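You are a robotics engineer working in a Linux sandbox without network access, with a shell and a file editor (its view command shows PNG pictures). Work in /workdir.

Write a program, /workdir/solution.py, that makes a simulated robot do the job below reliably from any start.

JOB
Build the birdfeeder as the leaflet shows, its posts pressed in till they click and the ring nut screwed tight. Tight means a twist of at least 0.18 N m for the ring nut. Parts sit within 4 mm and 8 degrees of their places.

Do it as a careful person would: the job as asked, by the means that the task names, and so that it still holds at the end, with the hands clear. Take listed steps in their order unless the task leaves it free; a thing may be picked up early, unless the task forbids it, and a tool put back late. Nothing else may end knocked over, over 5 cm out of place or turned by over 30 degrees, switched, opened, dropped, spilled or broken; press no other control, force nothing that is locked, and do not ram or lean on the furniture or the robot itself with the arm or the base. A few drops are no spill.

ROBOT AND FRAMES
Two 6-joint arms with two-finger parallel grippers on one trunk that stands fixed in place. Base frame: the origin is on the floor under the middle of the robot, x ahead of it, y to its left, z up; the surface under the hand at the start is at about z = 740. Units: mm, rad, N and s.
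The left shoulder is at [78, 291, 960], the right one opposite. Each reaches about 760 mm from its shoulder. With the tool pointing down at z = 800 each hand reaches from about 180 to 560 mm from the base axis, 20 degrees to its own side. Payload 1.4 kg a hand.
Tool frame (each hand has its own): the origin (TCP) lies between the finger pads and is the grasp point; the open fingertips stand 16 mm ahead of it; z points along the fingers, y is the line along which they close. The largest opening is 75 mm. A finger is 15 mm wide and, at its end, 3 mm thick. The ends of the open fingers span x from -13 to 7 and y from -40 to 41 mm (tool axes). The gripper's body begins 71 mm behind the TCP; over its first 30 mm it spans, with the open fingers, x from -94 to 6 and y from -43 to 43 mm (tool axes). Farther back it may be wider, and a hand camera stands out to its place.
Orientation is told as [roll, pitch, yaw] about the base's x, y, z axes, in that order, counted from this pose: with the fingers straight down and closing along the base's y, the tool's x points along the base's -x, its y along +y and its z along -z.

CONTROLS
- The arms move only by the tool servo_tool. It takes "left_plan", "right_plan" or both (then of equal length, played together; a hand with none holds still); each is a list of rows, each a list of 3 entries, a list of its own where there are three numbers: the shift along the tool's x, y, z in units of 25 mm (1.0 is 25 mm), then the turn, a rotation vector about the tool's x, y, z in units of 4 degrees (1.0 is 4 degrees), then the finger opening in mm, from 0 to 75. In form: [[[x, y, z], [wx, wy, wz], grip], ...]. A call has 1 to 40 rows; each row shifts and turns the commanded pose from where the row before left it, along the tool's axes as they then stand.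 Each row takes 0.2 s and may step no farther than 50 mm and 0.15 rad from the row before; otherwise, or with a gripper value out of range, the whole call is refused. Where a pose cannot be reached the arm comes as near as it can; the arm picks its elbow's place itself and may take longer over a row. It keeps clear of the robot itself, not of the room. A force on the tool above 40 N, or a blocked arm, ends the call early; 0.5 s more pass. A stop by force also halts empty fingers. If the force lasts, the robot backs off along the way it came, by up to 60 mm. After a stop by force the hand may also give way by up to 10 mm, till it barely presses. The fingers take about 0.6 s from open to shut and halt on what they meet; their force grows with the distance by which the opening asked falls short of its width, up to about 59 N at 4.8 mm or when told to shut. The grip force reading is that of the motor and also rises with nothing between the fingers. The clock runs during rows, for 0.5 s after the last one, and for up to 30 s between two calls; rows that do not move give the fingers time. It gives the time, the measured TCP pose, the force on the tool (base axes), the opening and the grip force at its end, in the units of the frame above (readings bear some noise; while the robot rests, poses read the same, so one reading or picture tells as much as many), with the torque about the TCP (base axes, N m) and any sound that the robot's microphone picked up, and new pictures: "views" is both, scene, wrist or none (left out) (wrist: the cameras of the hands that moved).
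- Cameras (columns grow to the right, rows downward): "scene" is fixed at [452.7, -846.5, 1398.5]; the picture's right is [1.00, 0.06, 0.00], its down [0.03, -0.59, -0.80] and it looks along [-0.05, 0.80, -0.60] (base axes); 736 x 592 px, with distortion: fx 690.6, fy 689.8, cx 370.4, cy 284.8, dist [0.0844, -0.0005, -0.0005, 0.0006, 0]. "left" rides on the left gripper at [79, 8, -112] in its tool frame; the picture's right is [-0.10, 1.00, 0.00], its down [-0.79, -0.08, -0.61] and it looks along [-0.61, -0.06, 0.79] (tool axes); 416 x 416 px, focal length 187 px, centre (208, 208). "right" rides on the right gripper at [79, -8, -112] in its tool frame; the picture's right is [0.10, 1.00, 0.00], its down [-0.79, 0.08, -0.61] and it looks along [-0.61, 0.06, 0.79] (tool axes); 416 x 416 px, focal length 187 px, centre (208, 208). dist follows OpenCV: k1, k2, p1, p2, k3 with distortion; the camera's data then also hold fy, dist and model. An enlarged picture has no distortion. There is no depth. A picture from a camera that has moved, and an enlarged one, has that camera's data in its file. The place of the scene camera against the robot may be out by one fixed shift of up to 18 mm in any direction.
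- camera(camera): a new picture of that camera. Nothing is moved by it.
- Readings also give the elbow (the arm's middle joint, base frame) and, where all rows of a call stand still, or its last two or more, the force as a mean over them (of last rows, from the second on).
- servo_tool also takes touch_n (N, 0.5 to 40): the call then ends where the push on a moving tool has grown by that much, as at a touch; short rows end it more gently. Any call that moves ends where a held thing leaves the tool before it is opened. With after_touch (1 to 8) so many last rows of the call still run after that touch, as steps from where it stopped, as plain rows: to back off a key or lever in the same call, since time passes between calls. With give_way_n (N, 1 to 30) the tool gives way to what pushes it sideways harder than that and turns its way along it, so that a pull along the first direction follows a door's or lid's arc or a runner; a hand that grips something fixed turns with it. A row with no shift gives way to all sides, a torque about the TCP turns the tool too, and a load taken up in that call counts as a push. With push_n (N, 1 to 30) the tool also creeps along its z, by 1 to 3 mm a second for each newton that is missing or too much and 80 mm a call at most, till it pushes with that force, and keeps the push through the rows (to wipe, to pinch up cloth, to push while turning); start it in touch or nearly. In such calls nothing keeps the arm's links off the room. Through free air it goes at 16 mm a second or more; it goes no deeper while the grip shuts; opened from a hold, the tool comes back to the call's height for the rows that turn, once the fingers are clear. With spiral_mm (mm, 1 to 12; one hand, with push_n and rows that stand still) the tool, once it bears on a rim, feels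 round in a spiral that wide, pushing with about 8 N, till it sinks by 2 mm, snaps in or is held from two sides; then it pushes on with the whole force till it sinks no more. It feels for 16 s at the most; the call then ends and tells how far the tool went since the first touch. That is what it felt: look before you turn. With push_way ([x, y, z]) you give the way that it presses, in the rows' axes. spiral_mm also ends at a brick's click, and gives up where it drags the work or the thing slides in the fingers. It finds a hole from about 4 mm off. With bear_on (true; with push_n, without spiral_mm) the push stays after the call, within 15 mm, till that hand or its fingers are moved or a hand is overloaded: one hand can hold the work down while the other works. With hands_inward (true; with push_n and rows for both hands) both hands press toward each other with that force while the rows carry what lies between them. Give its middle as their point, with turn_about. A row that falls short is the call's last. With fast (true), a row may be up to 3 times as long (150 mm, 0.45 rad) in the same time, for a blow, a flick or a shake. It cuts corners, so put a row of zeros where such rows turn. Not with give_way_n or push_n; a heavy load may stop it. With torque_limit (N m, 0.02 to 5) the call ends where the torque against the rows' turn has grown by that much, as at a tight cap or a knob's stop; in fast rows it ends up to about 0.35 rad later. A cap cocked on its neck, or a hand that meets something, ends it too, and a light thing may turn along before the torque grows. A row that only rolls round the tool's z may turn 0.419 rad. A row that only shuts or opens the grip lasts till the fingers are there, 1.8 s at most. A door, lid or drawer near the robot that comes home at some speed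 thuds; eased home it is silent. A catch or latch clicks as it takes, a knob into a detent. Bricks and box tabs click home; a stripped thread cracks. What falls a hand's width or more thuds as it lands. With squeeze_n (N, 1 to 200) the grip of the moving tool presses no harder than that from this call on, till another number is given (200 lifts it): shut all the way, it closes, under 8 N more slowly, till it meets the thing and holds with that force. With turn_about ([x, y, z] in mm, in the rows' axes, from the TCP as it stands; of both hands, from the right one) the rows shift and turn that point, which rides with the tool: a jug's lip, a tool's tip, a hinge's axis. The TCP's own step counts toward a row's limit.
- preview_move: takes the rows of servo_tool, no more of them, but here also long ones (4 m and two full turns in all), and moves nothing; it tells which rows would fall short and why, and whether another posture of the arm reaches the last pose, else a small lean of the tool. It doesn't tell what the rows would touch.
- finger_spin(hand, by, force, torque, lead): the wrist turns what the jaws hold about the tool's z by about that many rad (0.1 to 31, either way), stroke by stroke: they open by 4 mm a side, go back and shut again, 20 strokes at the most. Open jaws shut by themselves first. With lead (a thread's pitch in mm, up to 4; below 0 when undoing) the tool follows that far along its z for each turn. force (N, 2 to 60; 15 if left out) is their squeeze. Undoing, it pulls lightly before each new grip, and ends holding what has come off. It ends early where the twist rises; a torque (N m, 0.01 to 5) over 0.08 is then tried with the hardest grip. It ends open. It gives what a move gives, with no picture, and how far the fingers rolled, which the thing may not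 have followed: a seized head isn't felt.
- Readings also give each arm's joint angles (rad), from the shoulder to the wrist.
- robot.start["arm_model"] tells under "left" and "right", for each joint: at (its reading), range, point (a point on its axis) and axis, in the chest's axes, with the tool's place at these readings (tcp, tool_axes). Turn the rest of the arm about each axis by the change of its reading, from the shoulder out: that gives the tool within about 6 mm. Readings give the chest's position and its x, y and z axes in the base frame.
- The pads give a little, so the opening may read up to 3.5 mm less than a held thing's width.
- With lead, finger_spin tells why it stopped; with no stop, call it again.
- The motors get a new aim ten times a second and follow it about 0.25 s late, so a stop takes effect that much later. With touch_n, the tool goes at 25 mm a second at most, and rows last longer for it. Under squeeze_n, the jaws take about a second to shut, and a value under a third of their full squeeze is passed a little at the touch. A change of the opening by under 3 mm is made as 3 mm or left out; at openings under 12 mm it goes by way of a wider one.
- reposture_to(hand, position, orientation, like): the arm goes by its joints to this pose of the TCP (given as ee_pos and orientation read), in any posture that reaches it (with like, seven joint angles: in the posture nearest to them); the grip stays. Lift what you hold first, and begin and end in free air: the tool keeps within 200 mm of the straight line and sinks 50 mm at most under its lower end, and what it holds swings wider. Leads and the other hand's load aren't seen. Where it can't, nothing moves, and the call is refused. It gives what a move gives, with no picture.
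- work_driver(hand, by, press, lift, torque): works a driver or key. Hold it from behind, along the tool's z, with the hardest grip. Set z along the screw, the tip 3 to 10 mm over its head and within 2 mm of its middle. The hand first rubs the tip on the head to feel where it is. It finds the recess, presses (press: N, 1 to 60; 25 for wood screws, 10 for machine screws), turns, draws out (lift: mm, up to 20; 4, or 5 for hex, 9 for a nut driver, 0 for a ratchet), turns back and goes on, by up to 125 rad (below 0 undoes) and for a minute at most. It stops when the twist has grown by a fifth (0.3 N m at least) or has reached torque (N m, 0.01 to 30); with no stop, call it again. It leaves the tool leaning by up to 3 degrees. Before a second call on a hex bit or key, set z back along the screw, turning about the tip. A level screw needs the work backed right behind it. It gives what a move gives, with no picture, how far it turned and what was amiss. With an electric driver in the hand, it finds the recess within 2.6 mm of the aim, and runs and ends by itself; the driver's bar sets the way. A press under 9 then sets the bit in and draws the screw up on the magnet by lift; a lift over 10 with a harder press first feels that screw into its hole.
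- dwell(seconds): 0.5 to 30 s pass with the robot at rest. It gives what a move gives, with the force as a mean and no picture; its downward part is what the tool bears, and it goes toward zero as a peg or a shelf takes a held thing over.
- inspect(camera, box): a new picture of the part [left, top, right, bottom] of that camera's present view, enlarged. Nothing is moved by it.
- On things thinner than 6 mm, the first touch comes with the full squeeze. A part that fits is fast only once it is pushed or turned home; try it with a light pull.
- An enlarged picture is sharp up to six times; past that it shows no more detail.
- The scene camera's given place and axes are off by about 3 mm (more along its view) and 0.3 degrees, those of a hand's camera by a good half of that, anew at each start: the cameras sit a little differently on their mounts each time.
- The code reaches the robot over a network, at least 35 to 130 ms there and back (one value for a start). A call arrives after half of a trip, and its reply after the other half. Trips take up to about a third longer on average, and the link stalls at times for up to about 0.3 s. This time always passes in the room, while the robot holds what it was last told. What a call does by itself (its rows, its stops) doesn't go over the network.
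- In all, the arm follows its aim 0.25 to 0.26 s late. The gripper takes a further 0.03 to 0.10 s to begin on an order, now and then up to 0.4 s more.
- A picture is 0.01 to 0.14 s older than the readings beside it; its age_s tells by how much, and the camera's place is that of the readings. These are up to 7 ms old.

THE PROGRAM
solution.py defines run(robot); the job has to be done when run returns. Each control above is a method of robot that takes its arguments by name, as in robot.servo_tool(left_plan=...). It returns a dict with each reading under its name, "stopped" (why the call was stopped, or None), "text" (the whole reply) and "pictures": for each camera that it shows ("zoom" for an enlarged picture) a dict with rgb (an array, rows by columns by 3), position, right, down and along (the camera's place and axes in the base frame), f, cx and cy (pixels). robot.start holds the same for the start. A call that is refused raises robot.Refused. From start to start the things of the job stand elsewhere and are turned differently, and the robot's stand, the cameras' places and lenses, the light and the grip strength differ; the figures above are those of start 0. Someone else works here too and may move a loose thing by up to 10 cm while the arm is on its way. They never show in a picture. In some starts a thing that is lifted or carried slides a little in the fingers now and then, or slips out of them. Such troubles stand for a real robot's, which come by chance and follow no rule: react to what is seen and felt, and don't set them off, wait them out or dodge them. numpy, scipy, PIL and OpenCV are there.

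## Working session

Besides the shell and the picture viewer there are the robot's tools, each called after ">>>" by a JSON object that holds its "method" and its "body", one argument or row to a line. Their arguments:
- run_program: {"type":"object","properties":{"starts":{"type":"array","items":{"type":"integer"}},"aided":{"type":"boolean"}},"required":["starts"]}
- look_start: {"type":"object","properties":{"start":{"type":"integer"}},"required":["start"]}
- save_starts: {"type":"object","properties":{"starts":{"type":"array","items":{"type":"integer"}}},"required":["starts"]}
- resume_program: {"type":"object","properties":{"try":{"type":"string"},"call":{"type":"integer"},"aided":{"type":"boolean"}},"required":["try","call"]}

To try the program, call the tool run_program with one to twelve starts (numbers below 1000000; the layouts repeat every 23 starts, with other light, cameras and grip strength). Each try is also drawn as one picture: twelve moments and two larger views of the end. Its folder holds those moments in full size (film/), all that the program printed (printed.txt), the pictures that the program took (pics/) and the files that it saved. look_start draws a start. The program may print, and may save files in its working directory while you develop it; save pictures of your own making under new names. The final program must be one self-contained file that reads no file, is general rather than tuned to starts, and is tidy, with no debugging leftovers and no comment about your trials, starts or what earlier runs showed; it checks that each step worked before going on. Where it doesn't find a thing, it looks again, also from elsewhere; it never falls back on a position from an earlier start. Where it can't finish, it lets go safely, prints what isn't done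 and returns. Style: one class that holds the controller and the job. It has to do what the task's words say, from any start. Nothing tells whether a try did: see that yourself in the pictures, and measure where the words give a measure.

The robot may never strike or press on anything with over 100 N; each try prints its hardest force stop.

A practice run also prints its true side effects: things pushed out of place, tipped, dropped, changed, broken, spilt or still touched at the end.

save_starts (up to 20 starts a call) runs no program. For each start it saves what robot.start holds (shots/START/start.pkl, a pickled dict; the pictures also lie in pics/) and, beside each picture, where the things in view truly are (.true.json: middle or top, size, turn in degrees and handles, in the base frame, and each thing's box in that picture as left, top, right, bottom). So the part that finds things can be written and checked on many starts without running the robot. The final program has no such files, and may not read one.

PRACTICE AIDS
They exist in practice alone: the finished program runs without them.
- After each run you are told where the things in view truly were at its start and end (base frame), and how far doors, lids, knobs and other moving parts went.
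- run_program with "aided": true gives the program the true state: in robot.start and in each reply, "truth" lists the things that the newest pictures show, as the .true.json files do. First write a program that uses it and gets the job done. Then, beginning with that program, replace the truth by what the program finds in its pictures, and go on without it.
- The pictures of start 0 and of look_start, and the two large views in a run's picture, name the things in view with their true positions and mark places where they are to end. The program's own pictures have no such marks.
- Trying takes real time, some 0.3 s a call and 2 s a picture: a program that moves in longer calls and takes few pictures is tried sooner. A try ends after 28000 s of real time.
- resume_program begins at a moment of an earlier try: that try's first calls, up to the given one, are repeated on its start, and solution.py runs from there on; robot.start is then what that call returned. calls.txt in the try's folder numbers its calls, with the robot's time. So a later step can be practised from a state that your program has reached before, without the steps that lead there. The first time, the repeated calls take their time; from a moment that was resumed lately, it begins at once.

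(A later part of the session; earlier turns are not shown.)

View /workdir/pics/b.png

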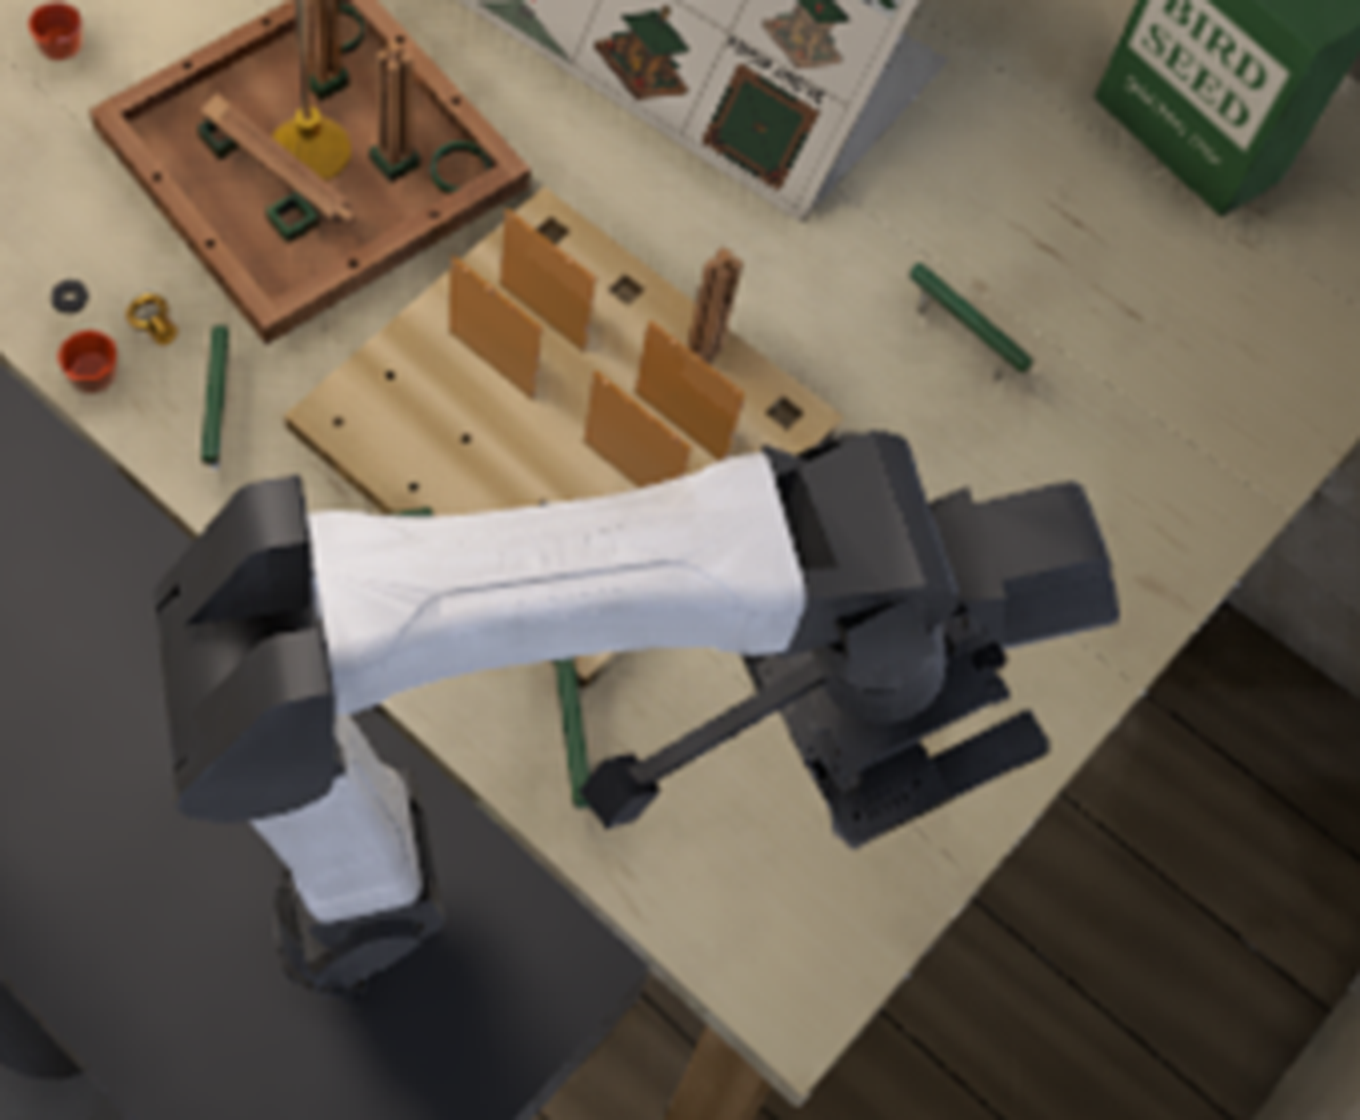

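```bash
cd /workdir; cat src/b_models.py src/c_vision.py
```

```text
# ---------------------------------------------------------------- shapes

SIGNS = (-1, 1)
CORNERS = list(product(SIGNS, SIGNS))


def line(start, end, count, radius=0.0, core=0.0):
    """Samples of a sharp edge or, given a radius, of a bar that is rounded about a square core."""
    start, end = np.array(start, float), np.array(end, float)
    return [('edges', (*point, *unit(end - start), radius, core))
            for point in np.linspace(start, end, count + 2)[1:-1]]


def circle(x, y, z, r, count):
    return [('edges', (x + r * cos(a), y + r * sin(a), z, -sin(a), cos(a), 0, 0, 0))
            for a in np.arange(count) * 2 * pi / count]


def square(x, y, z, half, count):
    return sum((line((x - half, y + k * half, z), (x + half, y + k * half, z), count)
                + line((x + k * half, y - half, z), (x + k * half, y + half, z), count)
                for k in SIGNS), [])


def risers(x, y, foot, top, half_x, half_y, count):
    return sum((line((x + i * half_x, y + j * half_y, foot), (x + i * half_x, y + j * half_y, top), count)
                for i, j in CORNERS), [])


def block(x, y, foot, top, half_x, half_y):
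    return [('blocks', (x, y, (foot + top) / 2, half_x, half_y, (top - foot) / 2))]


def lathe(x, y, foot, top, foot_r, top_r, count=0):
    """A solid of revolution, with so many samples on each side of its outline."""
    slope = (top_r - foot_r) / (top - foot)
    return [('lathes', (x, y, foot, top, foot_r, slope))] + [
        ('flanks', (x, y, z, foot_r + slope * (z - foot), slope, k))
        for z in np.linspace(foot, top, count + 2)[1:-1] for k in SIGNS]


def shape_of(*pieces):
    """Collects edges for fitting pictures and solids for hiding and for collisions."""
    rows = sum(pieces, [])
    shape = Record(**{name: np.array([row for kind, row in rows if kind == name], float).reshape(-1, width)
                      for name, width in (('edges', 8), ('flanks', 6), ('blocks', 6), ('lathes', 6))})
    bounds = [(b[:3], b[3:]) for b in shape.blocks]
    for x, y, foot, top, r, slope in shape.lathes:
        r = max(r, r + slope * (top - foot))
        bounds.append((np.array([x, y, (foot + top) / 2]), np.array([r, r, (top - foot) / 2])))
    shape.low = np.min([middle - half for middle, half in bounds], 0)
    shape.high = np.max([middle + half for middle, half in bounds], 0)
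    shape.middle = (shape.low + shape.high) / 2
    return shape


def joined(shape, *others):
    """One shape made of this one and of others, given as (shape, pose), that stand square on it."""
    pieces = []
    for part, where in ((shape, np.eye(4)),) + others:
        turn = where[:3, :3]
        pieces += [('edges', (*carry(where, e[:3]), *turn @ e[3:6], *e[6:])) for e in part.edges]
        pieces += [('flanks', (*carry(where, f[:3]), *f[3:])) for f in part.flanks]
        pieces += [('blocks', (*carry(where, b[:3]), *np.abs(turn) @ b[3:])) for b in part.blocks]
        pieces += [('lathes', (*carry(where, c[:3]), c[3] + where[2, 3], *c[4:])) for c in part.lathes]
    return shape_of(pieces)


def hulls(shape):
    """Corner points of each of the shape's solids."""
    angles = np.arange(12) * pi / 6
    return [b[:3] + b[3:] * list(product(SIGNS, repeat=3)) for b in shape.blocks] + [
        np.vstack([np.c_[x + radius * cos(angles), y + radius * sin(angles), np.full(12, z)]
                   for z, radius in ((foot, r), (top, r + slope * (top - foot)))])
        for x, y, foot, top, r, slope in shape.lathes]


def balls_of(shape):
    """Balls that cover the shape, for when it is carried."""
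    pitch = np.clip(np.prod(np.sort(shape.high - shape.low)[1:]) ** 0.5 / 7, 9, 24)
    counts = np.ceil((shape.high - shape.low) / pitch).astype(int)
    cell = (shape.high - shape.low) / counts
    points = shape.low + cell * (np.indices(counts).reshape(3, -1).T + 0.5)
    points = points[distance(shape, points) < 0.45 * pitch]
    return np.c_[points, np.full(len(points), 0.6 * cell.max())]


def distance(shape, points):
    """Signed distance from points in the shape's frame to its solids."""
    p = points[:, None]
    beyond = np.abs(p - shape.blocks[:, :3]) - shape.blocks[:, 3:]
    x, y, foot, top, r, slope = shape.lathes.T
    out, up, height = np.hypot(p[..., 0] - x, p[..., 1] - y) - r, p[..., 2] - foot, top - foot
    nearest = np.clip((out * slope + up) / (1 + slope ** 2), 0, height)
    wall = np.hypot(out - slope * nearest, up - nearest)
    return np.c_[norm(np.maximum(beyond, 0), axis=-1) + np.minimum(beyond.max(-1), 0),
                 np.where(out > slope * np.clip(up, 0, height), wall, np.max([-up, up - height, -wall], 0))].min(1)


FLOOR, RIM, SOCKET_TOP, RING_TOP, ROD_TOP, RACK_TOP = 8.5, 24.0, 21.9, 16.1, 222.0, 18.0
POST_SHOULDER, POST_TOP, PANE_TOP, EYE = 125.7, 136.0, 108.0, 28.0


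def base_shape():
    pieces = [square(0, 0, RIM, 115, 36), square(0, 0, RIM, 99, 30), square(0, 0, 0.8, 115, 12),
              risers(0, 0, 0, RIM, 115, 115, 4), block(0, 0, 0, FLOOR, 115, 115),
              lathe(0, 0, FLOOR, 180, 2.95, 2.95, 28), lathe(0, 0, 180, ROD_TOP - 0.8, 2.95, 2.95, 24),
              circle(0, 0, ROD_TOP, 2.2, 16)]
    for k in SIGNS:
        pieces += [block(107 * k, 0, 0, RIM, 8, 115), block(0, 107 * k, 0, RIM, 115, 8),
                   circle(79 * k, -79, RING_TOP, 21.4, 24), circle(79 * k, -79, RING_TOP, 18.4, 24),
                   circle(79 * k, -79, FLOOR, 21.4, 12), lathe(79 * k, -79, FLOOR, RING_TOP, 21.4, 21.4)]
    for i, j in CORNERS:
        x, y = 45 * i, 45 * j
        pieces += [square(x, y, SOCKET_TOP, 13.4, 7), square(x, y, SOCKET_TOP, 9.4, 5),
                   square(x, y, FLOOR, 13.4, 4), risers(x, y, FLOOR, SOCKET_TOP, 13.4, 13.4, 3),
                   block(x, y, 0, SOCKET_TOP, 13.4, 13.4),
                   circle(35 * i, 107 * j, RIM, 3.3, 8), circle(107 * j, 35 * i, RIM, 3.3, 8)]
    return shape_of(*pieces)


def post_shape(half=8.85, groove=2.05):
    pieces = [risers(0, 0, 1, POST_SHOULDER, half, half, 16), square(0, 0, 0, half, 10),
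              risers(0, 0, 15, POST_SHOULDER, groove, half, 7),
              risers(0, 0, 15, POST_SHOULDER, half, groove, 7), block(0, 0, 0, POST_SHOULDER, half, half),
              square(0, 0, 15, half, 4), lathe(0, 0, POST_SHOULDER, POST_TOP, 5, 5, 3), circle(0, 0, POST_TOP, 4.5, 16)]
    for i, j in CORNERS:
        corner = (i * half, j * half, POST_SHOULDER)
        pieces += [line((i * groove, j * half, POST_SHOULDER), corner, 3),
                   line((i * half, j * groove, POST_SHOULDER), corner, 3)]
    return shape_of(*pieces)


def pane_shape(half=39.2, thick=1.4):
    return shape_of(block(0, 0, 0, PANE_TOP, half, thick), risers(0, 0, 0, PANE_TOP, half, thick, 22),
                    *(line((-half, k * thick, z), (half, k * thick, z), 18)
                      for k in SIGNS for z in (0, PANE_TOP)))


def perch_shape(half=52, thick=6, edge=4, bar=36.1, leg=3):
    core, end = thick - edge, half - thick
    pieces = [block(0, 0, bar - thick, bar + thick, end, core), block(0, 0, bar - core, bar + core, end, thick),
              block(0, 0, bar - 4.3, bar + 4.3, half - 2, 4.3), line((-end, 0, bar), (end, 0, bar), 30, edge, core)]
    for k in SIGNS:
        pieces += [lathe(35 * k, 0, 0, bar - thick, leg, leg, 9), circle(35 * k, 0, 0, leg, 10),
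                   line((k * end, -core, bar), (k * end, core, bar), 3, edge, core),
                   line((k * end, 0, bar - core), (k * end, 0, bar + core), 3, edge, core)]
    return shape_of(*pieces)


def frame_shape(outer=59, inner=30.1, top=12):
    middle, half = (outer + inner) / 2, (outer - inner) / 2
    return shape_of(risers(0, 0, 0, top, outer, outer, 3),
                    *(square(0, 0, z, outer, 24) + square(0, 0, z, inner, 12) for z in (0.3, top)),
                    *(block(k * middle, 0, 0, top, half, outer) + block(0, k * middle, 0, top, outer, half)
                      for k in SIGNS),
                    *(circle(45 * i, 45 * j, top, 5.5, 14) for i, j in CORNERS))


def roof_shape(half=85, brim=6, eaves=11, knob=14.9, neck=46.2, top=66.3):
    steps = [(z, half + (knob - half) * (z - eaves) / (neck - eaves)) for z in (eaves, 22, 34)]
    return shape_of(square(0, 0, brim, half, 30), square(0, 0, eaves, half, 30),
                    *(block(0, 0, brim, z, a, a) for z, a in steps), lathe(0, 0, eaves, neck, half, knob),
                    block(0, 0, 0, brim, 29, 29), lathe(0, 0, neck, top, knob, knob, 8),
                    circle(0, 0, top, knob, 30), circle(0, 0, top, 3.5, 16), circle(0, 0, neck, knob, 12))


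def cup_shape(foot=16.9, heel=1.2, rim=20, top=25.95, ridge=18.5, crest=27.05):
    return shape_of(circle(0, 0, top, rim, 40), circle(0, 0, crest, ridge, 16), circle(0, 0, heel, foot, 30),
                    lathe(0, 0, heel, top, foot, rim, 10), lathe(0, 0, top, crest, rim, ridge),
                    lathe(0, 0, 0, heel, foot - 1.5, foot))


def barrel_pieces(radius=8.87, length=12.9):
    return [lathe(0, 0, 0, length, radius, radius, 8), lathe(0, 0, length, length + 4, radius, 6, 2),
            circle(0, 0, 0, radius, 28), circle(0, 0, length, radius, 12), circle(0, 0, 0, 3.9, 10)]


def nut_shape(eye=EYE, ring=11.7, wire=3.3):
    pieces = barrel_pieces()
    for a in np.arange(32) * pi / 16:
        x, z = ring * cos(a), eye + ring * sin(a)
        pieces += [[('edges', (x, 0, z, -sin(a), 0, cos(a), wire, 0))]]
    for a in np.arange(12) * pi / 6:
        z = eye + ring * sin(a)
        pieces += [block(ring * cos(a), 0, z - 2, z + 2, 2, wire - 0.5)]
    return shape_of(*pieces)


def rack_shape(near=-233, far=26, half=135, top=RACK_TOP):
    corners = [(near, -half), (far, -half), (far, half), (near, half)]
    return shape_of(block((near + far) / 2, 0, 0, top, (far - near) / 2, half),
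                    *(circle(x, y, top, 3.3, 6) for x in (-211, -161) for y in (-105, -35, 35, 105)),
                    *(line((*corners[k - 1], z), (*corners[k], z), 30) for k in range(4) for z in (0.5, top)))


def fingers_shape(opening):
    pieces = [block(-44, 0, -86, -62, 50, 46)]
    for k in SIGNS:
        tip, heel, root, crest, knee, top = ((x, k * (opening / 2 + y), z) for x, y, z in (
            (5.7, 0.2, 14.6), (-7.3, 0.2, 14.6), (-44.4, 2, -28.1),
            (5.7, 2.9, 13.6), (5.6, 7.6, -12.1), (5.6, 23.7, -50.1)))
        pieces += [line(tip, heel, 6), line(heel, root, 20), line(crest, knee, 14), line(knee, top, 20),
                   line(tip, (*crest[:2], tip[2]), 3)]
    return shape_of(*pieces)


SHAPES = {
    'base': base_shape(), 'rack': rack_shape(), 'post': post_shape(), 'pane': pane_shape(),
    'perch': perch_shape(), 'frame': frame_shape(), 'roof': roof_shape(), 'nut': nut_shape(), 'cup': cup_shape(),
    'cone': shape_of(circle(0, 0, 0, 30, 40), circle(0, 0, 2.85, 30, 40), circle(0, 0, 42, 9, 24),
                     circle(0, 0, 42, 3.66, 16), lathe(0, 0, 0, 2.85, 30, 30),
                     lathe(0, 0, 2.85, 26, 30, 9, 10), lathe(0, 0, 26, 42, 9, 9, 8)),
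    'washer': shape_of(circle(0, 0, 5, 13, 40), circle(0, 0, 0, 13, 40), circle(0, 0, 5, 3.54, 20),
                       lathe(0, 0, 0, 5, 13, 13, 2)),
}
BARREL = shape_of(*barrel_pieces())
CHEST = shape_of(block(0, 0, 770, 872, 168, 470), block(-60, 0, 870, 1900, 110, 90), block(0, 0, 1400, 1900, 200, 200),
                 *(lathe(60, 300 * k, 850, 1000, 75, 75) for k in SIGNS))
LEAFLET = shape_of(block(800, 0, TABLE, 880, 190, 350), block(830, 0, TABLE, 1020, 150, 350))
UNSEEN = {'base': shape_of(block(560, 0, TABLE, TABLE + ROD_TOP, 280, 280)),
          'rack': shape_of(block(550, 0, TABLE, TABLE + POST_TOP, 300, 700))}
RACK_PLACES = {'post': [shift(0, y, 4) for y in (105, 35, -35, -105)],
               'pane': [shift(x, y, 4) @ about(2, pi / 2) for x in (-109, -57) for y in (62, -62)]}
FULL_RACK = joined(SHAPES['rack'], *((SHAPES[kind], place) for kind in RACK_PLACES for place in RACK_PLACES[kind]))

COUNTS = dict(base=1, rack=1, roof=1, frame=1, cone=1, cup=2, perch=4, washer=1, nut=1, post=4)
PAINTED = ('cone', 'cup', 'perch', 'roof')


def yaws(span, pitch):
    return about(2, radians(np.arange(0, span, pitch)))


def attitudes(kind):
    """The ways in which a loose thing may rest on the table, each with the turns that differ."""
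    if kind == 'nut':
        rests = [shift(z=z) @ about(0, lean) @ about(2, roll) @ shift(z=-18) for z, lean, roll
                 in ((8.7, pi / 2, -0.5), (8.7, pi / 2, 0), (8.7, pi / 2, 0.5), (12.4, 1.36, pi / 2))]
        return [yaws(360, 15) @ rest for rest in rests] + [yaws(180, 30)]
    if kind == 'perch':
        return [yaws(180, 10)] + [yaws(180, 10) @ shift(z=6) @ about(0, roll) @ shift(z=-36) for roll in (-1.49, 1.49, pi)]
    if kind == 'post':
        return [yaws(90, 15), yaws(360, 10) @ shift(z=8.85) @ about(0, pi / 2) @ shift(z=-68)]
    if kind == 'rack':
        return [about(2, radians(np.arange(-30, 31, 6)))]
    return [yaws(90, 9) if kind in ('base', 'roof', 'frame') else yaws(1, 1)]


def rested(kind, where):
    """The pose raised or lowered till the thing rests on the table; the nut also tips till it lies lowest."""
    axis, pivot = unit(np.cross(where[:3, 2], (0, 0, 1))), carry(where, (0, 0, 16))
    poses = np.array([nudged(where, np.r_[0, 0, 0, axis * radians(angle)], pivot)
                      for angle in (range(-25, 26) if kind == 'nut' else [0])])
    lowest = carry(poses, np.vstack(hulls(SHAPES[kind])))[..., 2].min(1)
    return shift(z=TABLE - lowest.max()) @ poses[lowest.argmax()]


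def underside(kind, where):
    """The height of the thing's lowest point."""
    return carry(where, np.vstack(hulls(SHAPES[kind])))[:, 2].min()


def raised(kind, where):
    """Whether the thing lies on something else than the table."""
    return underside(kind, where) > TABLE + 7


def fallen(thing):
    return thing.kind == 'perch' and thing.pose[2, 2] < 0.7


def within_reach(point):
    return 150 < point[0] < 800 and abs(point[1]) < 650


# ---------------------------------------------------------------- pictures

PICTURE = 416
INDEPENDENT_SAMPLES = 20
CLOSE, NEAR, FAR = (2.5, 2, 1.5), (6, 4, 3, 2, 2, 1.5), (12, 8, 6, 4, 3, 2, 2, 1.5)


def gradients(image):
    smooth = cv2.GaussianBlur(image.astype(np.float32), (0, 0), 0.8)
    return dict(dx=cv2.Scharr(smooth, -1, 1, 0) / 32, dy=cv2.Scharr(smooth, -1, 0, 1) / 32)


def view_of(picture, camera, balls):
    """A picture with its gradients, the camera's pose, and the hand's balls that may hide things."""
    return Record(rgb=picture['rgb'], f=picture['f'], centre=np.array([picture['cx'], picture['cy']]) - 0.5,
                  camera=camera, balls=balls[(balls[:, :3] - camera[:3, 3]) @ camera[:3, 2] > balls[:, 3] + 15],
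                  **gradients(picture['rgb']))


def shadowless(view):
    """The view with gradients of hue alone."""
    return Record(**{**vars(view), **gradients(60 * np.diff(np.log(view.rgb + 12.0)))})


def pixels(view, points):
    local = carry(inv(view.camera), points)
    return local[..., :2] / np.maximum(local[..., 2:], 1e-3) * view.f + view.centre
< truncated lines 304-335 >
...nimum(np.maximum(a, b), 1)
        off, r, growth = eye[:2] - (x, y), r + grow + slope * (eye[2] - foot), slope * rays[:, 2]
        a, b = (rays[:, :2] ** 2).sum(1) - growth ** 2, rays[:, :2] @ off - r * growth
        t = np.array([enter, leave, np.clip(-b / np.where(np.abs(a) < 1e-9, 1e-9, a), enter, leave)])
        out |= (enter < leave) & (((a * t + 2 * b) * t).min(0) + off @ off < r * r)
    return out


def in_sight(view, points, obstacles):
    eye = view.camera[:3, 3]
    spots = pixels(view, points)
    seen = (spots > 3).all(1) & (spots < np.array(view.rgb.shape[1::-1]) - 4).all(1)
    seen &= (points - eye) @ view.camera[:3, 2] > 20
    rays, centres = unit(points - eye), view.balls[:, :3] - eye
    reach = np.minimum(rays @ centres.T, norm(points - eye, axis=1)[:, None])
    seen &= ((centres ** 2).sum(1) - reach * (2 * rays @ centres.T - reach) > (view.balls[:, 3] + 0.7) ** 2).all(1)
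    for shape, where in obstacles:
        back = inv(where)
        seen[seen] = ~hidden(shape, carry(back, eye), carry(back, points[seen]), 0.3)
    return seen


def samples(view, shape, where, obstacles=()):
    """The shape's visible edge points: in its own frame, in the picture, and their normals there."""
    eye = carry(inv(where), view.camera[:3, 3])
    points, along = outline(shape, eye)
    seen = ~hidden(shape, eye, points) & (norm(np.cross(along, unit(points - eye)), axis=1) > 0.2)
    seen[seen] = in_sight(view, carry(where, points[seen]), obstacles)
    points, along = points[seen], along[seen]
    spots = pixels(view, carry(where, points))
    along = unit(pixels(view, carry(where, points + 0.1 * along)) - spots)
    return points, spots, along[:, ::-1] * (-1, 1)


def edge_strength(view, spots, normals, taps=(0,)):
    """The colour gradient across edges, at several spots for each normal."""
    maps = [(spots + tap * normals[:, None, ::-1] * (1, -1)).astype(np.float32) for tap in taps]
    dx, dy = (sum(cv2.remap(d, m, None, cv2.INTER_LINEAR) for m in maps) for d in (view.dx, view.dy))
    nx, ny = normals.T.astype(np.float32)[:, :, None, None]
    return np.maximum(norm(dx * nx + dy * ny, axis=2) - norm(dx * ny - dy * nx, axis=2), 0) / len(taps)


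def nearest_edges(view, spots, normals, reach):
    """How far along its normal each spot has an edge, and a weight for it."""
    steps = np.arange(-reach - 1, reach + 1.01, 0.5)
    g = edge_strength(view, spots[:, None] + steps[:, None] * normals[:, None], normals, (-1.5, 0, 1.5))
    middle = g[:, 2:-2]
    peak = (middle >= g[:, 1:-3]) & (middle > g[:, 3:-1]) & (middle >= g[:, :-4]) & (middle >= g[:, 4:])
    score = peak * middle / (middle + 8) * np.exp(-(steps[2:-2] / reach) ** 2)
    k, rows = score.argmax(1) + 2, np.arange(len(spots))
    a, b, c = g[rows, k - 2], g[rows, k], g[rows, k + 2]
    offset = steps[k] + np.clip(0.5 * (a - c) / np.minimum(a - 2 * b + c, -1e-6), -0.5, 0.5)
    return offset, (score.max(1) > 0) * b * b / (b * b + 16)


def best_slide(view, spots, normals, reach):
    """The shift in the picture that lays the spots on edges best, and how well."""
    pick = np.linspace(0, len(spots) - 1, min(len(spots), 150)).astype(int)
    steps = np.linspace(-reach, reach, 2 * int(min(reach / 1.5, 20)) + 1)
    grid = np.stack(np.meshgrid(steps, steps), -1).reshape(-1, 2)
    g = edge_strength(view, spots[pick, None] + grid, normals[pick])
    score = (g / (g + 6)).mean(0) * np.exp(-0.15 * (grid ** 2).sum(1) / reach ** 2)
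    return grid[score.argmax()], score.max()


def fit(views, shape, start, spread, obstacles=(), search=0, anchor=None, reaches=NEAR, where=None):
    """Fits the shape's pose to the edges in the views.

    spread is how far its anchor point is expected to lie from start: mm along and degrees about
    the outer axes. The result's quality is the share of the edge points in view that were found,
    and its doubt is the covariance of a step about its pivot.
    """
    anchor = shape.middle if anchor is None else anchor
    prior = np.diag(np.r_[spread[:3], radians(spread[3:])] ** -2.0)
    where, first = start if where is None else where, carry(start, anchor)
    for reach in reaches:
        found = []
        for view in views:
            points, spots, normals = samples(view, shape, where, obstacles)
            if len(points) > 5:
                spots = spots + (best_slide(view, spots, normals, search)[0] if search else 0)
                offset, weight = nearest_edges(view, spots, normals, reach)
                found.append((view, points, spots + offset[:, None] * normals, normals, weight))
        if not found:
            return Record(pose=start, quality=0.0, count=0, seen=0, pivot=first, doubt=inv(prior))
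        for scale in (0.6 * reach + search, 0.45 * reach, 0.3 * reach, 0.3 * reach):
            pivot = carry(where, anchor)
            information, good = prior.copy(), []
            pull = -prior @ np.r_[pivot - first, turn_of(where @ inv(start))]
            for view, points, targets, normals, weight in found:
                world = carry(where, points)
                local = carry(inv(view.camera), world)
                flat = local[:, :2] / local[:, 2:]
                miss = ((targets - flat * view.f - view.centre) * normals).sum(1)
                slope = np.c_[normals, -(normals * flat).sum(1)] * view.f / local[:, 2:] @ view.camera[:3, :3].T
                slope = np.c_[slope, np.cross(world - pivot, slope)]
                trust = weight / (1 + (miss / scale) ** 2) ** 2
                trust *= min(1, INDEPENDENT_SAMPLES / (trust.sum() + 1e-9))
                information += slope.T @ (slope * trust[:, None])
                pull += slope.T @ (trust * miss)
                good += list((np.abs(miss) < 1.2) & (weight > 0.2))
            where = nudged(where, np.linalg.solve(information, pull), pivot)
        search = 0
    return Record(pose=where, quality=np.mean(good), count=sum(good), seen=len(good), pivot=pivot,
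                  doubt=inv(information))


def worth(found):
    return found.count * found.quality


def doubt_at(found, point, frame=np.eye(4)):
    """A fit's covariance for a step about a point; frame is that in which the fit was made."""
    turn = frame[:3, :3]
    change = np.block([[turn, np.cross(point - carry(frame, found.pivot), np.eye(3)) @ turn], [np.zeros((3, 3)), turn]])
    return change @ found.doubt @ change.T


def depth_doubt(view, point, spread):
    ray = np.r_[unit(point - view.camera[:3, 3]) * spread, 0, 0, 0]
    return np.outer(ray, ray)


def locate(views, shape, start, spread, obstacles, anchor, slide, enough=0.8):
    """Fits from beginnings up to slide mm to the sides, till a fit is good enough. A wide search is
    followed by a narrow one."""
    scale = views[0].f / norm(views[0].camera[:3, 3] - carry(start, anchor))
    best = fit(views, shape, start, spread, obstacles, slide * scale, anchor, FAR)
    count = int(np.clip((slide * scale / 9) ** 2, 4, 36))
    for k in range(count):
        if best.quality > enough:
            break
        step = np.r_[0, 0, 0, radians(spread[3:]) * sin(k * np.array([1.7, 2.9, 4.1]))]
        step[:2] = np.array([cos(2.4 * k), sin(2.4 * k)]) * slide * np.sqrt(k / count)
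        found = fit(views, shape, start, spread, obstacles, np.clip(slide * scale / count ** 0.5, 6, 24), anchor, FAR,
                    nudged(start, step, carry(start, anchor)))
        best = max(best, found, key=worth)
    if slide > 30 and 0.3 < best.quality <= enough:
        spread = np.multiply(spread, (1, 1, 1, 1, 1, 0.5))
        return max(best, locate(views, shape, best.pose, spread, obstacles, anchor, 20, enough), key=worth)
    return best


CALIBRATION_SPREAD = np.r_[[12] * 3, [0.7] * 2, 0.8, 1, 1, [2.5] * 3, 0.1, 0.15, 0.5, [0.4] * 3, radians([0.2] * 3)]


def level(where):
    return shift(*where[:2, 3], TABLE) @ about(2, yaw_of(where))


def calibration(side, mount, sightings, datum=None):
    """The arm model and camera mount that explain the sightings, and each sighting's miss in mm.

    A sighting holds the joint readings, the pose of a landmark on the table as the camera saw it
    there, the landmark's number, and how many mm it may be out. datum is the first landmark's pose, if known.
    """
    reads, seen, marks, spreads = (np.array(column) for column in zip(*sightings))
    marks = np.unique(marks, return_inverse=True)[1]
    as_read = links(arm_model(side), reads)[3]
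    first = (as_read @ mount @ seen)[np.unique(marks, return_index=True)[1]]

    def unpacked(values):
        return arm_model(side, values), nudged(mount, values[14:20], np.zeros(3))

    def misses(values):
        model, camera = unpacked(values)
        x, y, yaw = values[20:].reshape(-1, 3)[marks].T
        tools, where = links(model, reads)[3], shift(x, y, TABLE) @ about(2, yaw)
        error = where @ inv(tools @ camera @ seen)
        middle = (tools[..., 3] + where[..., 3])[..., None] / 2
        return np.c_[(error @ middle - middle)[:, :3, 0], turn_of(error) * 200], (tools - as_read)[:, :3, 3].mean(0)

    def costs(values):
        miss, drift = misses(values)
        tie = [] if datum is None else gap(datum, shift(*values[20:22]) @ about(2, values[22]))[[0, 1, 5]] * (2, 2, 400)
        return np.r_[(miss / spreads[:, None]).ravel(), drift / 4, tie, values[:20] / CALIBRATION_SPREAD]

    start = np.r_[np.zeros(20), np.ravel([(*where[:2, 3], yaw_of(where)) for where in first])]
    values = least_squares(costs, start, method='lm').x
    return *unpacked(values), np.abs(misses(values)[0]).max(1)


def tints(view):
    """Per pixel: the logarithms of red over green, green over blue, and green; and whether the table may show."""
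    size = len(view.rgb)
    x, y, _ = at_height(view, np.indices((size, size))[::-1].reshape(2, -1).T, TABLE).T.reshape(3, size, size)
    free = np.ones((size, size), np.uint8)
    depth = (view.balls[:, :3] - view.camera[:3, 3]) @ view.camera[:3, 2]
    for spot, radius, far in zip(pixels(view, view.balls[:, :3]), view.balls[:, 3], depth):
        cv2.circle(free, tuple(int(c) for c in spot), int(1.15 * (radius + 3) * view.f / far), 0, -1)
    red, green, blue = np.moveaxis(np.log(cv2.GaussianBlur(view.rgb.astype(np.float32), (0, 0), 0.7) + 6), 2, 0)
    return np.dstack([red - green, green - blue, green]), (free > 0) & (x > 100) & (x < 950) & (np.abs(y) < 750)


def table_tint(view):
    tint, free = tints(view)
    table = tint[free & (tint[..., 2] > np.median(tint[free, 2]) - 0.3) & (view.rgb.max(2) < 246)]
    return np.median(table[table[:, 1] <= np.percentile(table[:, 1], 70), :2], axis=0)


def colours(view, table):
    """Masks of the parts' colours, judged against the table's tint, and of where the table may show."""
    tint, free = tints(view)
    a, b, green = np.moveaxis(tint - (*table, 0), 2, 0)
    a = a + 0.13 * (view.rgb[..., 0] > 245)
    width = int(60 * view.f / max(view.camera[2, 3] - TABLE, 100)) | 1
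    shade = green - cv2.morphologyEx(green, cv2.MORPH_CLOSE, np.ones((width, width), np.uint8))
    verdant, wood = a < -0.15, (a > 0.18) & (a < 0.55) & (b > 0.05) & (b < 0.55)
    amber = (a > 0.2) & (a < 0.7) & (b > 0.3)
    masks = dict(base=wood | verdant | amber, frame=wood, post=wood, pane=amber, rack=wood | amber, roof=verdant,
                 perch=verdant, cup=binary_fill_holes(a > 0.48),
                 cone=(b > 0.45) & (a > -0.05) & (a < 0.33) & (b > 2.5 * a),
                 nut=(a > -0.08) & (a < 0.45) & (b > 1.2 * a) & (b - 0.3 * shade > 0.22) & (b > 0.03),
                 washer=(shade < -0.5) & (np.abs(a) < 0.18) & (b < 0.08))
    return {kind: mask & free for kind, mask in masks.items()}, free


def silhouette(view, solids, where, border):
    """The outline of the solids filled in, with a margin round it, and its corner in the picture."""
    polygons = [pixels(view, carry(where, corners)).clip(-400, 800) for corners in solids]
    every = np.vstack(polygons)
    corner = np.floor(every.min(0)).astype(int) - border
    canvas = np.zeros((np.ceil(every.max(0)).astype(int) + border + 1 - corner)[::-1], np.uint8)
    for polygon in polygons:
        cv2.fillConvexPoly(canvas, cv2.convexHull(np.round((polygon - corner) * 8).astype(np.int32)), 1, 8, 3)
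    return canvas, corner


def likeness(view, mask, free, solids, where, reach):
    """Slides the solids' silhouette over the mask. Returns the best score and the pose there."""
    inside, corner = silhouette(view, solids, where, 6)
    around = cv2.dilate(inside, np.ones((11, 11), np.uint8)) - cv2.dilate(inside, np.ones((3, 3), np.uint8))
    size = (inside.shape[1] + 2 * reach, inside.shape[0] + 2 * reach)
    cut = np.array([[1, 0, reach - corner[0]], [0, 1, reach - corner[1]]], float)
    mask, free = (cv2.warpAffine(image, cut, size) for image in (mask, free))
    inside, around = (np.float32(image / max(image.sum(), 1)) for image in (inside, around))
    score = (cv2.matchTemplate(mask, 1.3 * inside - around, cv2.TM_CCORR)
             - 0.3 * cv2.matchTemplate(free, inside, cv2.TM_CCORR))
    _, best, _, spot = cv2.minMaxLoc(score)
    middle = carry(where, np.vstack(solids).mean(0))
    return best, shift(*(at_height(view, pixels(view, middle) + spot - reach, middle[2])[0] - middle)) @ where


def guesses(view, mask, free, solids, attitudes):
    """For each patch of the mask, the poses on the table that would explain it, the best first."""
    corners = np.vstack(solids)
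    size = np.ptp(corners, axis=0).max()
    count, _, stats, centres = cv2.connectedComponentsWithStats(
        cv2.morphologyEx(mask.astype(np.uint8), cv2.MORPH_CLOSE, np.ones((3, 3), np.uint8)))
    out = []
    for (_, _, width, height, area), centre in zip(stats[1:], centres[1:]):
        scale = view.f / ((at_height(view, centre, TABLE)[0] - view.camera[:3, 3]) @ view.camera[:3, 2])
        if area < 12 or not 0.5 < max(width, height) / (size * scale) < 5:
            continue
        shrink = min(1.0, 48 / (size * scale))
        small = Record(camera=view.camera, f=view.f * shrink, centre=(view.centre + 0.5) * shrink - 0.5)
        images = [cv2.resize(np.float32(image), None, fx=shrink, fy=shrink, interpolation=cv2.INTER_AREA)
                  for image in (mask, free)]
        options = []
        for family in attitudes:
            tries = []
            for attitude in family:
                middle = carry(attitude, corners.mean(0)) + (0, 0, TABLE)
                where = shift(*(at_height(view, centre, middle[2])[0] - middle)) @ shift(z=TABLE) @ attitude
                for reach in (int(max(width, height) * shrink / 2) + 4, 5, 2):
                    score, where = likeness(small, *images, solids, where, reach)
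                tries.append(Record(score=score, pose=where))
            options.append(max(tries, key=lambda option: option.score))
        out.append(sorted(options, key=lambda option: -option.score))
    return sorted(out, key=lambda options: -options[0].score)
```

```bash
cd /workdir; cat src/d_plan.py
```

```text
# ---------------------------------------------------------------- planning

HOVER, FARTHEST, RIM_OPENING, STROKE_OPENING, TWIST = 50, 595, 38.0, 50.0, 0.36
PAD = np.array(list(product(np.linspace(-6, 7, 14), np.linspace(-6, 16, 23))))
LINE_OF_SIGHT = np.linspace((68, 0, -95, 4), (20, 0, -22, 14), 7)
ROUND = radians(np.arange(0, 360, 15))
TILTS = radians([-35, -25, -12, 0, 12, 24, 35, 45, 55, 65, 78, 90])


def opening_for(width):
    return np.clip(width + 12.0, 25, 75)


def pinch(point, headings, width, depth, cost=0.0, lean=0.0, skew=0.0, slope=0.0, upward=(-2, 2), rough=False):
    """Ways to close the fingers on a point of a part, along lines with these headings and this slope.
    Fingers that come with a lean or a skew turn the part square to themselves. upward bounds the rise of the
    tool's x in the part's frame. A rough pinch is only good for laying the part elsewhere."""
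    return [Record(point=np.array(point, float), across=unit(np.array([cos(a), sin(a), slope])), width=width,
                   opening=opening_for(width + 36 * abs(skew)), askew=about(2, skew) @ about(0, lean), depth=depth,
                   cost=cost, upward=upward, rough=rough) for a in headings]


def kind_of(pinches, turns, mouth, clear=0.0, drop=0.0, throat=4.0, play=0.4, berth=0.0):
    """How a part is held, and the turns that leave it alike. Heights above its seat: where it meets
    its guide, where it is clear of the feeder, and from where it may slide home by itself. play is how many
    degrees it may roll between the pads, and berth the least opening with which the fingers rise clear of it."""
    return Record(pinches=sum(pinches, []), turns=about(2, np.array(turns)), mouth=mouth,
                  clear=max(clear, mouth), drop=drop, inside=mouth - throat, play=play, berth=berth)


QUARTERS, HALVES, ACROSS = ROUND[::6], ROUND[::12], ROUND[6::12]
SEAT = Record(cone=FLOOR, post=FLOOR, pane=FLOOR + 15, cup=FLOOR, perch=FLOOR, frame=FLOOR + POST_SHOULDER,
              roof=FLOOR + POST_SHOULDER + 6, washer=206.5, nut=217.2)
WASHER_TOP = SEAT.washer + 5
ROD_END = shape_of(lathe(0, 0, SEAT.washer, ROD_TOP - 0.8, 2.72, 2.72, 30))
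CROWN = joined(shape_of(lathe(0, 0, SEAT.washer, ROD_TOP, 2.72, 2.72, 14), circle(0, 0, ROD_TOP, 2.2, 8)),
               (SHAPES['roof'], shift(z=SEAT.roof)))
CAPPED_CROWN = joined(CROWN, (SHAPES['washer'], shift(z=SEAT.washer)))
KINDS = {
    'cone': kind_of([pinch((0, 0, 34.5), ROUND, 18, 7)], ROUND, ROD_TOP - SEAT.cone, drop=130),
    'post': kind_of([pinch((0, 0, 112), QUARTERS, 18, 13), pinch((0, 0, 131.3), ROUND, 10, 4.6, 3)],
                    QUARTERS, SOCKET_TOP - SEAT.post),
    'pane': kind_of([pinch((x, 0, 96), ACROSS, 3, 12, abs(x) / 20) for x in (-28, -14, 0, 14, 28)]
                    + [pinch((x, 0, z), ACROSS, 3, 12, 3) for x in (-28, 28) for z in (66, 81)], HALVES,
                    FLOOR + POST_TOP - SEAT.pane, drop=70, throat=14.5),
    'cup': kind_of([pinch((0, 0, 25), ROUND, 39, 9), pinch((0, 0, 25), ROUND, 39, 6, 2)],
                   ROUND, RING_TOP - SEAT.cup, RIM - SEAT.cup, throat=4.5, play=1.5),
    'perch': kind_of([pinch((x, 0, 36), ACROSS, 12, 8, abs(x) / 20 + 12 * abs(sin(2 * lean)), lean)
                      for x in (-40, -20, 0, 20, 40) for lean in radians([0, 14, -14, 28, -28])]
                     + [pinch((x, 0, 36), ACROSS, 12, 8, 16, lean, skew)
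                        for x in (-25, 0, 25) for lean in radians([0, 20, -20]) for skew in radians([30, -30])]
                     + [pinch((15 * i, 0, 36), [0], 12, 5.2, slope=1e3 * j) for i, j in CORNERS],
                     HALVES, RIM - SEAT.perch),
    'frame': kind_of([pinch((44.5 * cos(a) - x * sin(a), 44.5 * sin(a) + x * cos(a), 6), HALVES + a, 29, 5,
                            abs(x) / 10) for a in QUARTERS for x in (-14, 0, 14)],
                     QUARTERS, POST_TOP - POST_SHOULDER, ROD_TOP - SEAT.frame),
    'roof': kind_of([pinch((0, 0, 56.5), ROUND, 29, 9)], QUARTERS, ROD_TOP - SEAT.roof, throat=12, play=3),
    'washer': kind_of([pinch((0, 0, 2.5), ROUND, 26, 2.5)], ROUND, ROD_TOP - SEAT.washer),
    'nut': kind_of([pinch((0, 0, 7), ROUND, 17.7, 6.5, upward=(0.5, 2)), pinch((0, 0, EYE + 3), ACROSS, 6.2, 9),
                    pinch((0, 0, 2.5), ROUND, 17.7, 5.5, 1, upward=(-2, -0.5), rough=True),
                    pinch((0, 0, 21.5), [0], 43, 6, 6, slope=1e3, rough=True),
                    pinch((0, 0, 21.5), [0], 43, 6, 6, slope=-1e3, rough=True)]
                   + [pinch((0, 0, EYE), HALVES, 28.8, 6, 6 + 8 * abs(slope), slope=slope, rough=True)
                      for slope in (-0.75, -0.55, -0.3, 0, 0.3, 0.55, 0.75)],
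                   ROUND, ROD_TOP - SEAT.nut, throat=3, play=1.5, berth=STROKE_OPENING),
}


def seats(kind):
    """Where the parts of a kind belong, in the base's frame."""
    places = {'post': [about(2, a) @ shift(45, 45) for a in QUARTERS],
              'pane': [about(2, a) @ shift(0, 45) for a in QUARTERS],
              'perch': [about(2, a) @ shift(0, 107) for a in QUARTERS],
              'cup': [shift(79 * k, -79) for k in SIGNS]}.get(kind, [np.eye(4)])
    return [place @ shift(z=getattr(SEAT, kind)) for place in places]


def pad_poses(below, above):
    """Tool poses, one for each tilt, whose pads reach so far below the origin and lie evenly about it."""
    frames = about(1, pi - TILTS)
    ahead, up = (frames[:, k, (0, 2)] @ PAD.T for k in (0, 2))
    lowest = up.min(1)
    touching = up <= lowest[:, None] + below + above
    return shift(-(ahead * touching).sum(1) / touching.sum(1), 0, -lowest - below) @ frames


RIM_GRIPS = np.vstack([about(2, side) @ shift(x, 107, RIM - 4) @ about(2, turn) @ pad_poses(5, 4)[2:9]
                       for side in QUARTERS for x in (-78, 0, 78) for turn in HALVES])


def ways_to_take(kind, where, rough=False):
    """Tool poses for taking a part that lies at where, with the fingertips kept above what it lies on,
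    and the grips that come of them; both in the part's frame."""
    rows, floor = [], underside(kind, where)
    for way in KINDS[kind].pinches:
        point, across = carry(where, way.point), where[:3, :3] @ way.across
        if abs(across[2]) < (0.2 if way.rough else 0.135) and way.rough <= rough:
            tools = pad_poses(min(way.depth, point[2] - floor - 0.8), way.depth)
            square_on = inv(where) @ shift(*point) @ about(2, np.arctan2(-across[0], across[1]))
            rows += [(pick, grip, way.width, way.opening, way.cost + abs(tilt - 0.15) * 2)
                     for pick, grip, tilt in zip(square_on @ way.askew @ tools, square_on @ tools, TILTS)
                     if way.upward[0] < grip[2, 0] < way.upward[1]]
    picks, grips, widths, openings, costs = (np.array([row[k] for row in rows], float) for k in range(5))
    return Record(picks=picks.reshape(-1, 4, 4), grips=grips.reshape(-1, 4, 4), widths=widths, openings=openings, costs=costs)


def clearance(balls, obstacles, enough=30.0):
    """For each set of balls, how near it comes to the table or to a (shape, pose) obstacle."""
    points, radii = balls[..., :3].reshape(-1, 3), balls[..., 3].ravel()
    room = np.minimum(points[:, 2] - radii - TABLE + np.where(radii < 5, 10, 0), enough)
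    for shape, where in obstacles:
        reach = np.abs(where[:3, :3]) @ (shape.high - shape.low) / 2 + enough
        near = np.arange(len(points))
        for axis, middle in zip((1, 0, 2), carry(where, shape.middle)[[1, 0, 2]]):
            near = near[np.abs(points[near, axis] - middle) < reach[axis] + radii[near]]
        if len(near):
            room[near] = np.minimum(room[near], distance(shape, carry(inv(where), points[near])) - radii[near])
    return room.reshape(balls.shape[:-1]).min(-1)


def merit(model, tools, openings, obstacles, enough=7.0):
    """How well the arm can stand at tool poses: up to enough, and -inf where it can't."""
    rows = np.c_[tools.reshape(-1, 16), np.broadcast_to(openings, tools.shape[:-2]).ravel()]
    joints = joints_for(model, tools.reshape(-1, 4, 4))
    spare, out = leeway(joints), np.full(len(rows), -np.inf)
    usable = np.flatnonzero(spare > 0.09)
    _, first, same = np.unique(np.round(rows[usable] @ np.sqrt(np.arange(2, 19)), 5),
                               return_index=True, return_inverse=True)
    first = usable[first]
    for opening in np.unique(rows[first, 16]):
        chosen = first[rows[first, 16] == opening]
        for part in np.array_split(chosen, len(chosen) // 300 + 1):
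            out[part] = clearance(arm_balls(model, joints[part], hand_balls(model.side, opening)), obstacles, enough)
    out[usable] = out[first][same]
    stretch = np.maximum(norm(rows[:, (3, 7)] - model.root[:2, 3], axis=1) - 400, 0)
    strain = 16 * np.maximum(0.3 - spare, 0) + 15 * np.maximum(0.8 - joints[:, 2], 0) + 0.012 * stretch
    return np.where(out > 1, out - strain, -np.inf).reshape(tools.shape[:-2])


def headroom(kind, where, tools):
    """How far tool poses must be raised for the fingertips to be clear above the part."""
    tips = carry(tools, [(7, 0, 16), (-6, 0, 16)])[..., 2].min(-1)
    return carry(where, np.vstack(hulls(SHAPES[kind])))[:, 2].max() + 7 - tips


def pick_merits(model, ways, kind, where, obstacles):
    """How well the arm can take a part that lies at where, and lift it, in each of the ways."""
    tools, openings = shift(z=4 * raised(kind, where)) @ where @ ways.picks, ways.openings
    value = merit(model, tools, openings, obstacles + [(SHAPES[kind], where)], 4) + 3
    for heights in np.linspace(0, np.maximum(headroom(kind, where, tools) + 15, HOVER), 4):
        good = np.isfinite(value)
        value[good] = np.minimum(value[good], merit(model, (shift(z=heights) @ tools)[good], openings[good], obstacles))
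    eyes = (shift(z=HOVER) @ tools @ shift(79, 0, -112))[:, :3, 3]
    return value - ways.costs - 6 * hidden(CHEST, carry(where, SHAPES[kind].middle), eyes, 8)


def place_merits(model, grips, widths, goals, obstacles, kind=None):
    """For each grip and goal, the merit of coming down to it, and the height to let go at.
    The goals are the seats of a kind of part, or else places on the table."""
    hover, drop, berth = (KINDS[kind].clear + 20, KINDS[kind].drop, KINDS[kind].berth) if kind else (HOVER, 0, 0)
    tools = goals[None] @ grips[:, None]
    openings = np.broadcast_to(np.maximum(widths[:, None] + 7.0, berth), tools.shape[:2])
    value = np.full(tools.shape[:2], np.inf)
    best, release = -value, np.zeros_like(value)
    for height in np.linspace(hover, 0, int(hover // 14) + 2):
        good = value > -np.inf
        value[good] = np.minimum(value[good], merit(model, shift(z=height) @ tools[good], openings[good], obstacles))
        if height <= drop:
            better = value - height / 10 > best
            best[better], release[better] = value[better] - height / 10, height
    if kind and np.isfinite(best).any():
        good = np.isfinite(best)
        sight = placed_balls(shift(z=KINDS[kind].mouth) @ tools[good], LINE_OF_SIGHT)
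        best[good] += np.clip(clearance(sight, obstacles, 0), -12, 0) / 2
    return best, release


def widest_stroke(model, foot, obstacles):
    """The worth of the best clockwise stroke round the ring of the nut on the rod, and its tool poses from the nut's foot."""
    tools = yaws(360, 5)[::-1, None] @ shift(z=EYE) @ pad_poses(8, 8)
    value = np.minimum(*(merit(model, shift(*foot + (0, 0, z)) @ tools, STROKE_OPENING, obstacles) for z in (0, 8)))
    value = np.minimum.accumulate([np.roll(value, -k, 0) for k in range(31)]) + np.arange(31)[:, None, None]
    length, first, tilt = np.unravel_index(value.argmax(), value.shape)
    return value.max(), np.roll(tools[:, tilt], -first, 0)[:length + 1]


def parking(side):
    return shift(250, 440 * side, 1030) @ pointing(0.4 * side, 0.25)


def route(model, start, goal, tool_balls, obstacles, random):
    """Corner points of a way through the joints' space that keeps clear of things, or None."""
    def room(joints):
        return clearance(arm_balls(model, joints, tool_balls), obstacles, 16)

    ends = np.array([start, goal])
    at_ends = room(ends)

    def clear(joints):
        away = norm((joints[:, None] - ends) * LEVERS, axis=2)
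        return room(joints) >= np.minimum((at_ends - np.maximum(0.35 * at_ends, 1) + 0.12 * away).min(1), 15)

    def passable(a, b):
        return clear(np.linspace(a, b, int(norm((b - a) * LEVERS) / 9) + 2)).all()

    if passable(start, goal):
        return ends
    tools = links(model, ends)[3]
    nodes = [ends] + [joints_for(model, away) for step in (25, 60, 110, 170)
                      for away in (shift(z=step) @ tools, tools @ shift(z=-step))]
    nodes.append(joints_for(model, parking(model.side)))
    for count, spread in ((0, 0), (20, 60), (60, 100), (150, 150)):
        between = start + np.outer(random.uniform(-0.2, 1.2, count).clip(0, 1), goal - start) - (0, 0.25, 0.15, 0, 0, 0)
        nodes.append(between + random.normal(size=(count, 6)) * spread / np.maximum(LEVERS, 300))
        points = np.vstack(nodes)[2:].clip(LOW + 0.09, HIGH - 0.09)
        points = np.vstack([ends, points[clear(points)]])
        cost = norm((points[:, None] - points) * LEVERS, axis=2) + 20
        proven = set()
        for _ in range(250):
            before = dijkstra(cost, indices=1, return_predecessors=True)[1]
            way = [0]
            while way[-1] > 1 or way == [0]:
                way.append(before[way[-1]])
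            if way[-1] < 0:
                break
            for edge in zip(way, way[1:]):
                if edge not in proven and not passable(*points[list(edge)]):
                    cost[edge] = cost[edge[::-1]] = np.inf
                    cost[list(edge)] += 10
                    break
                proven.add(edge)
            else:
                return points[way]
    return None
```

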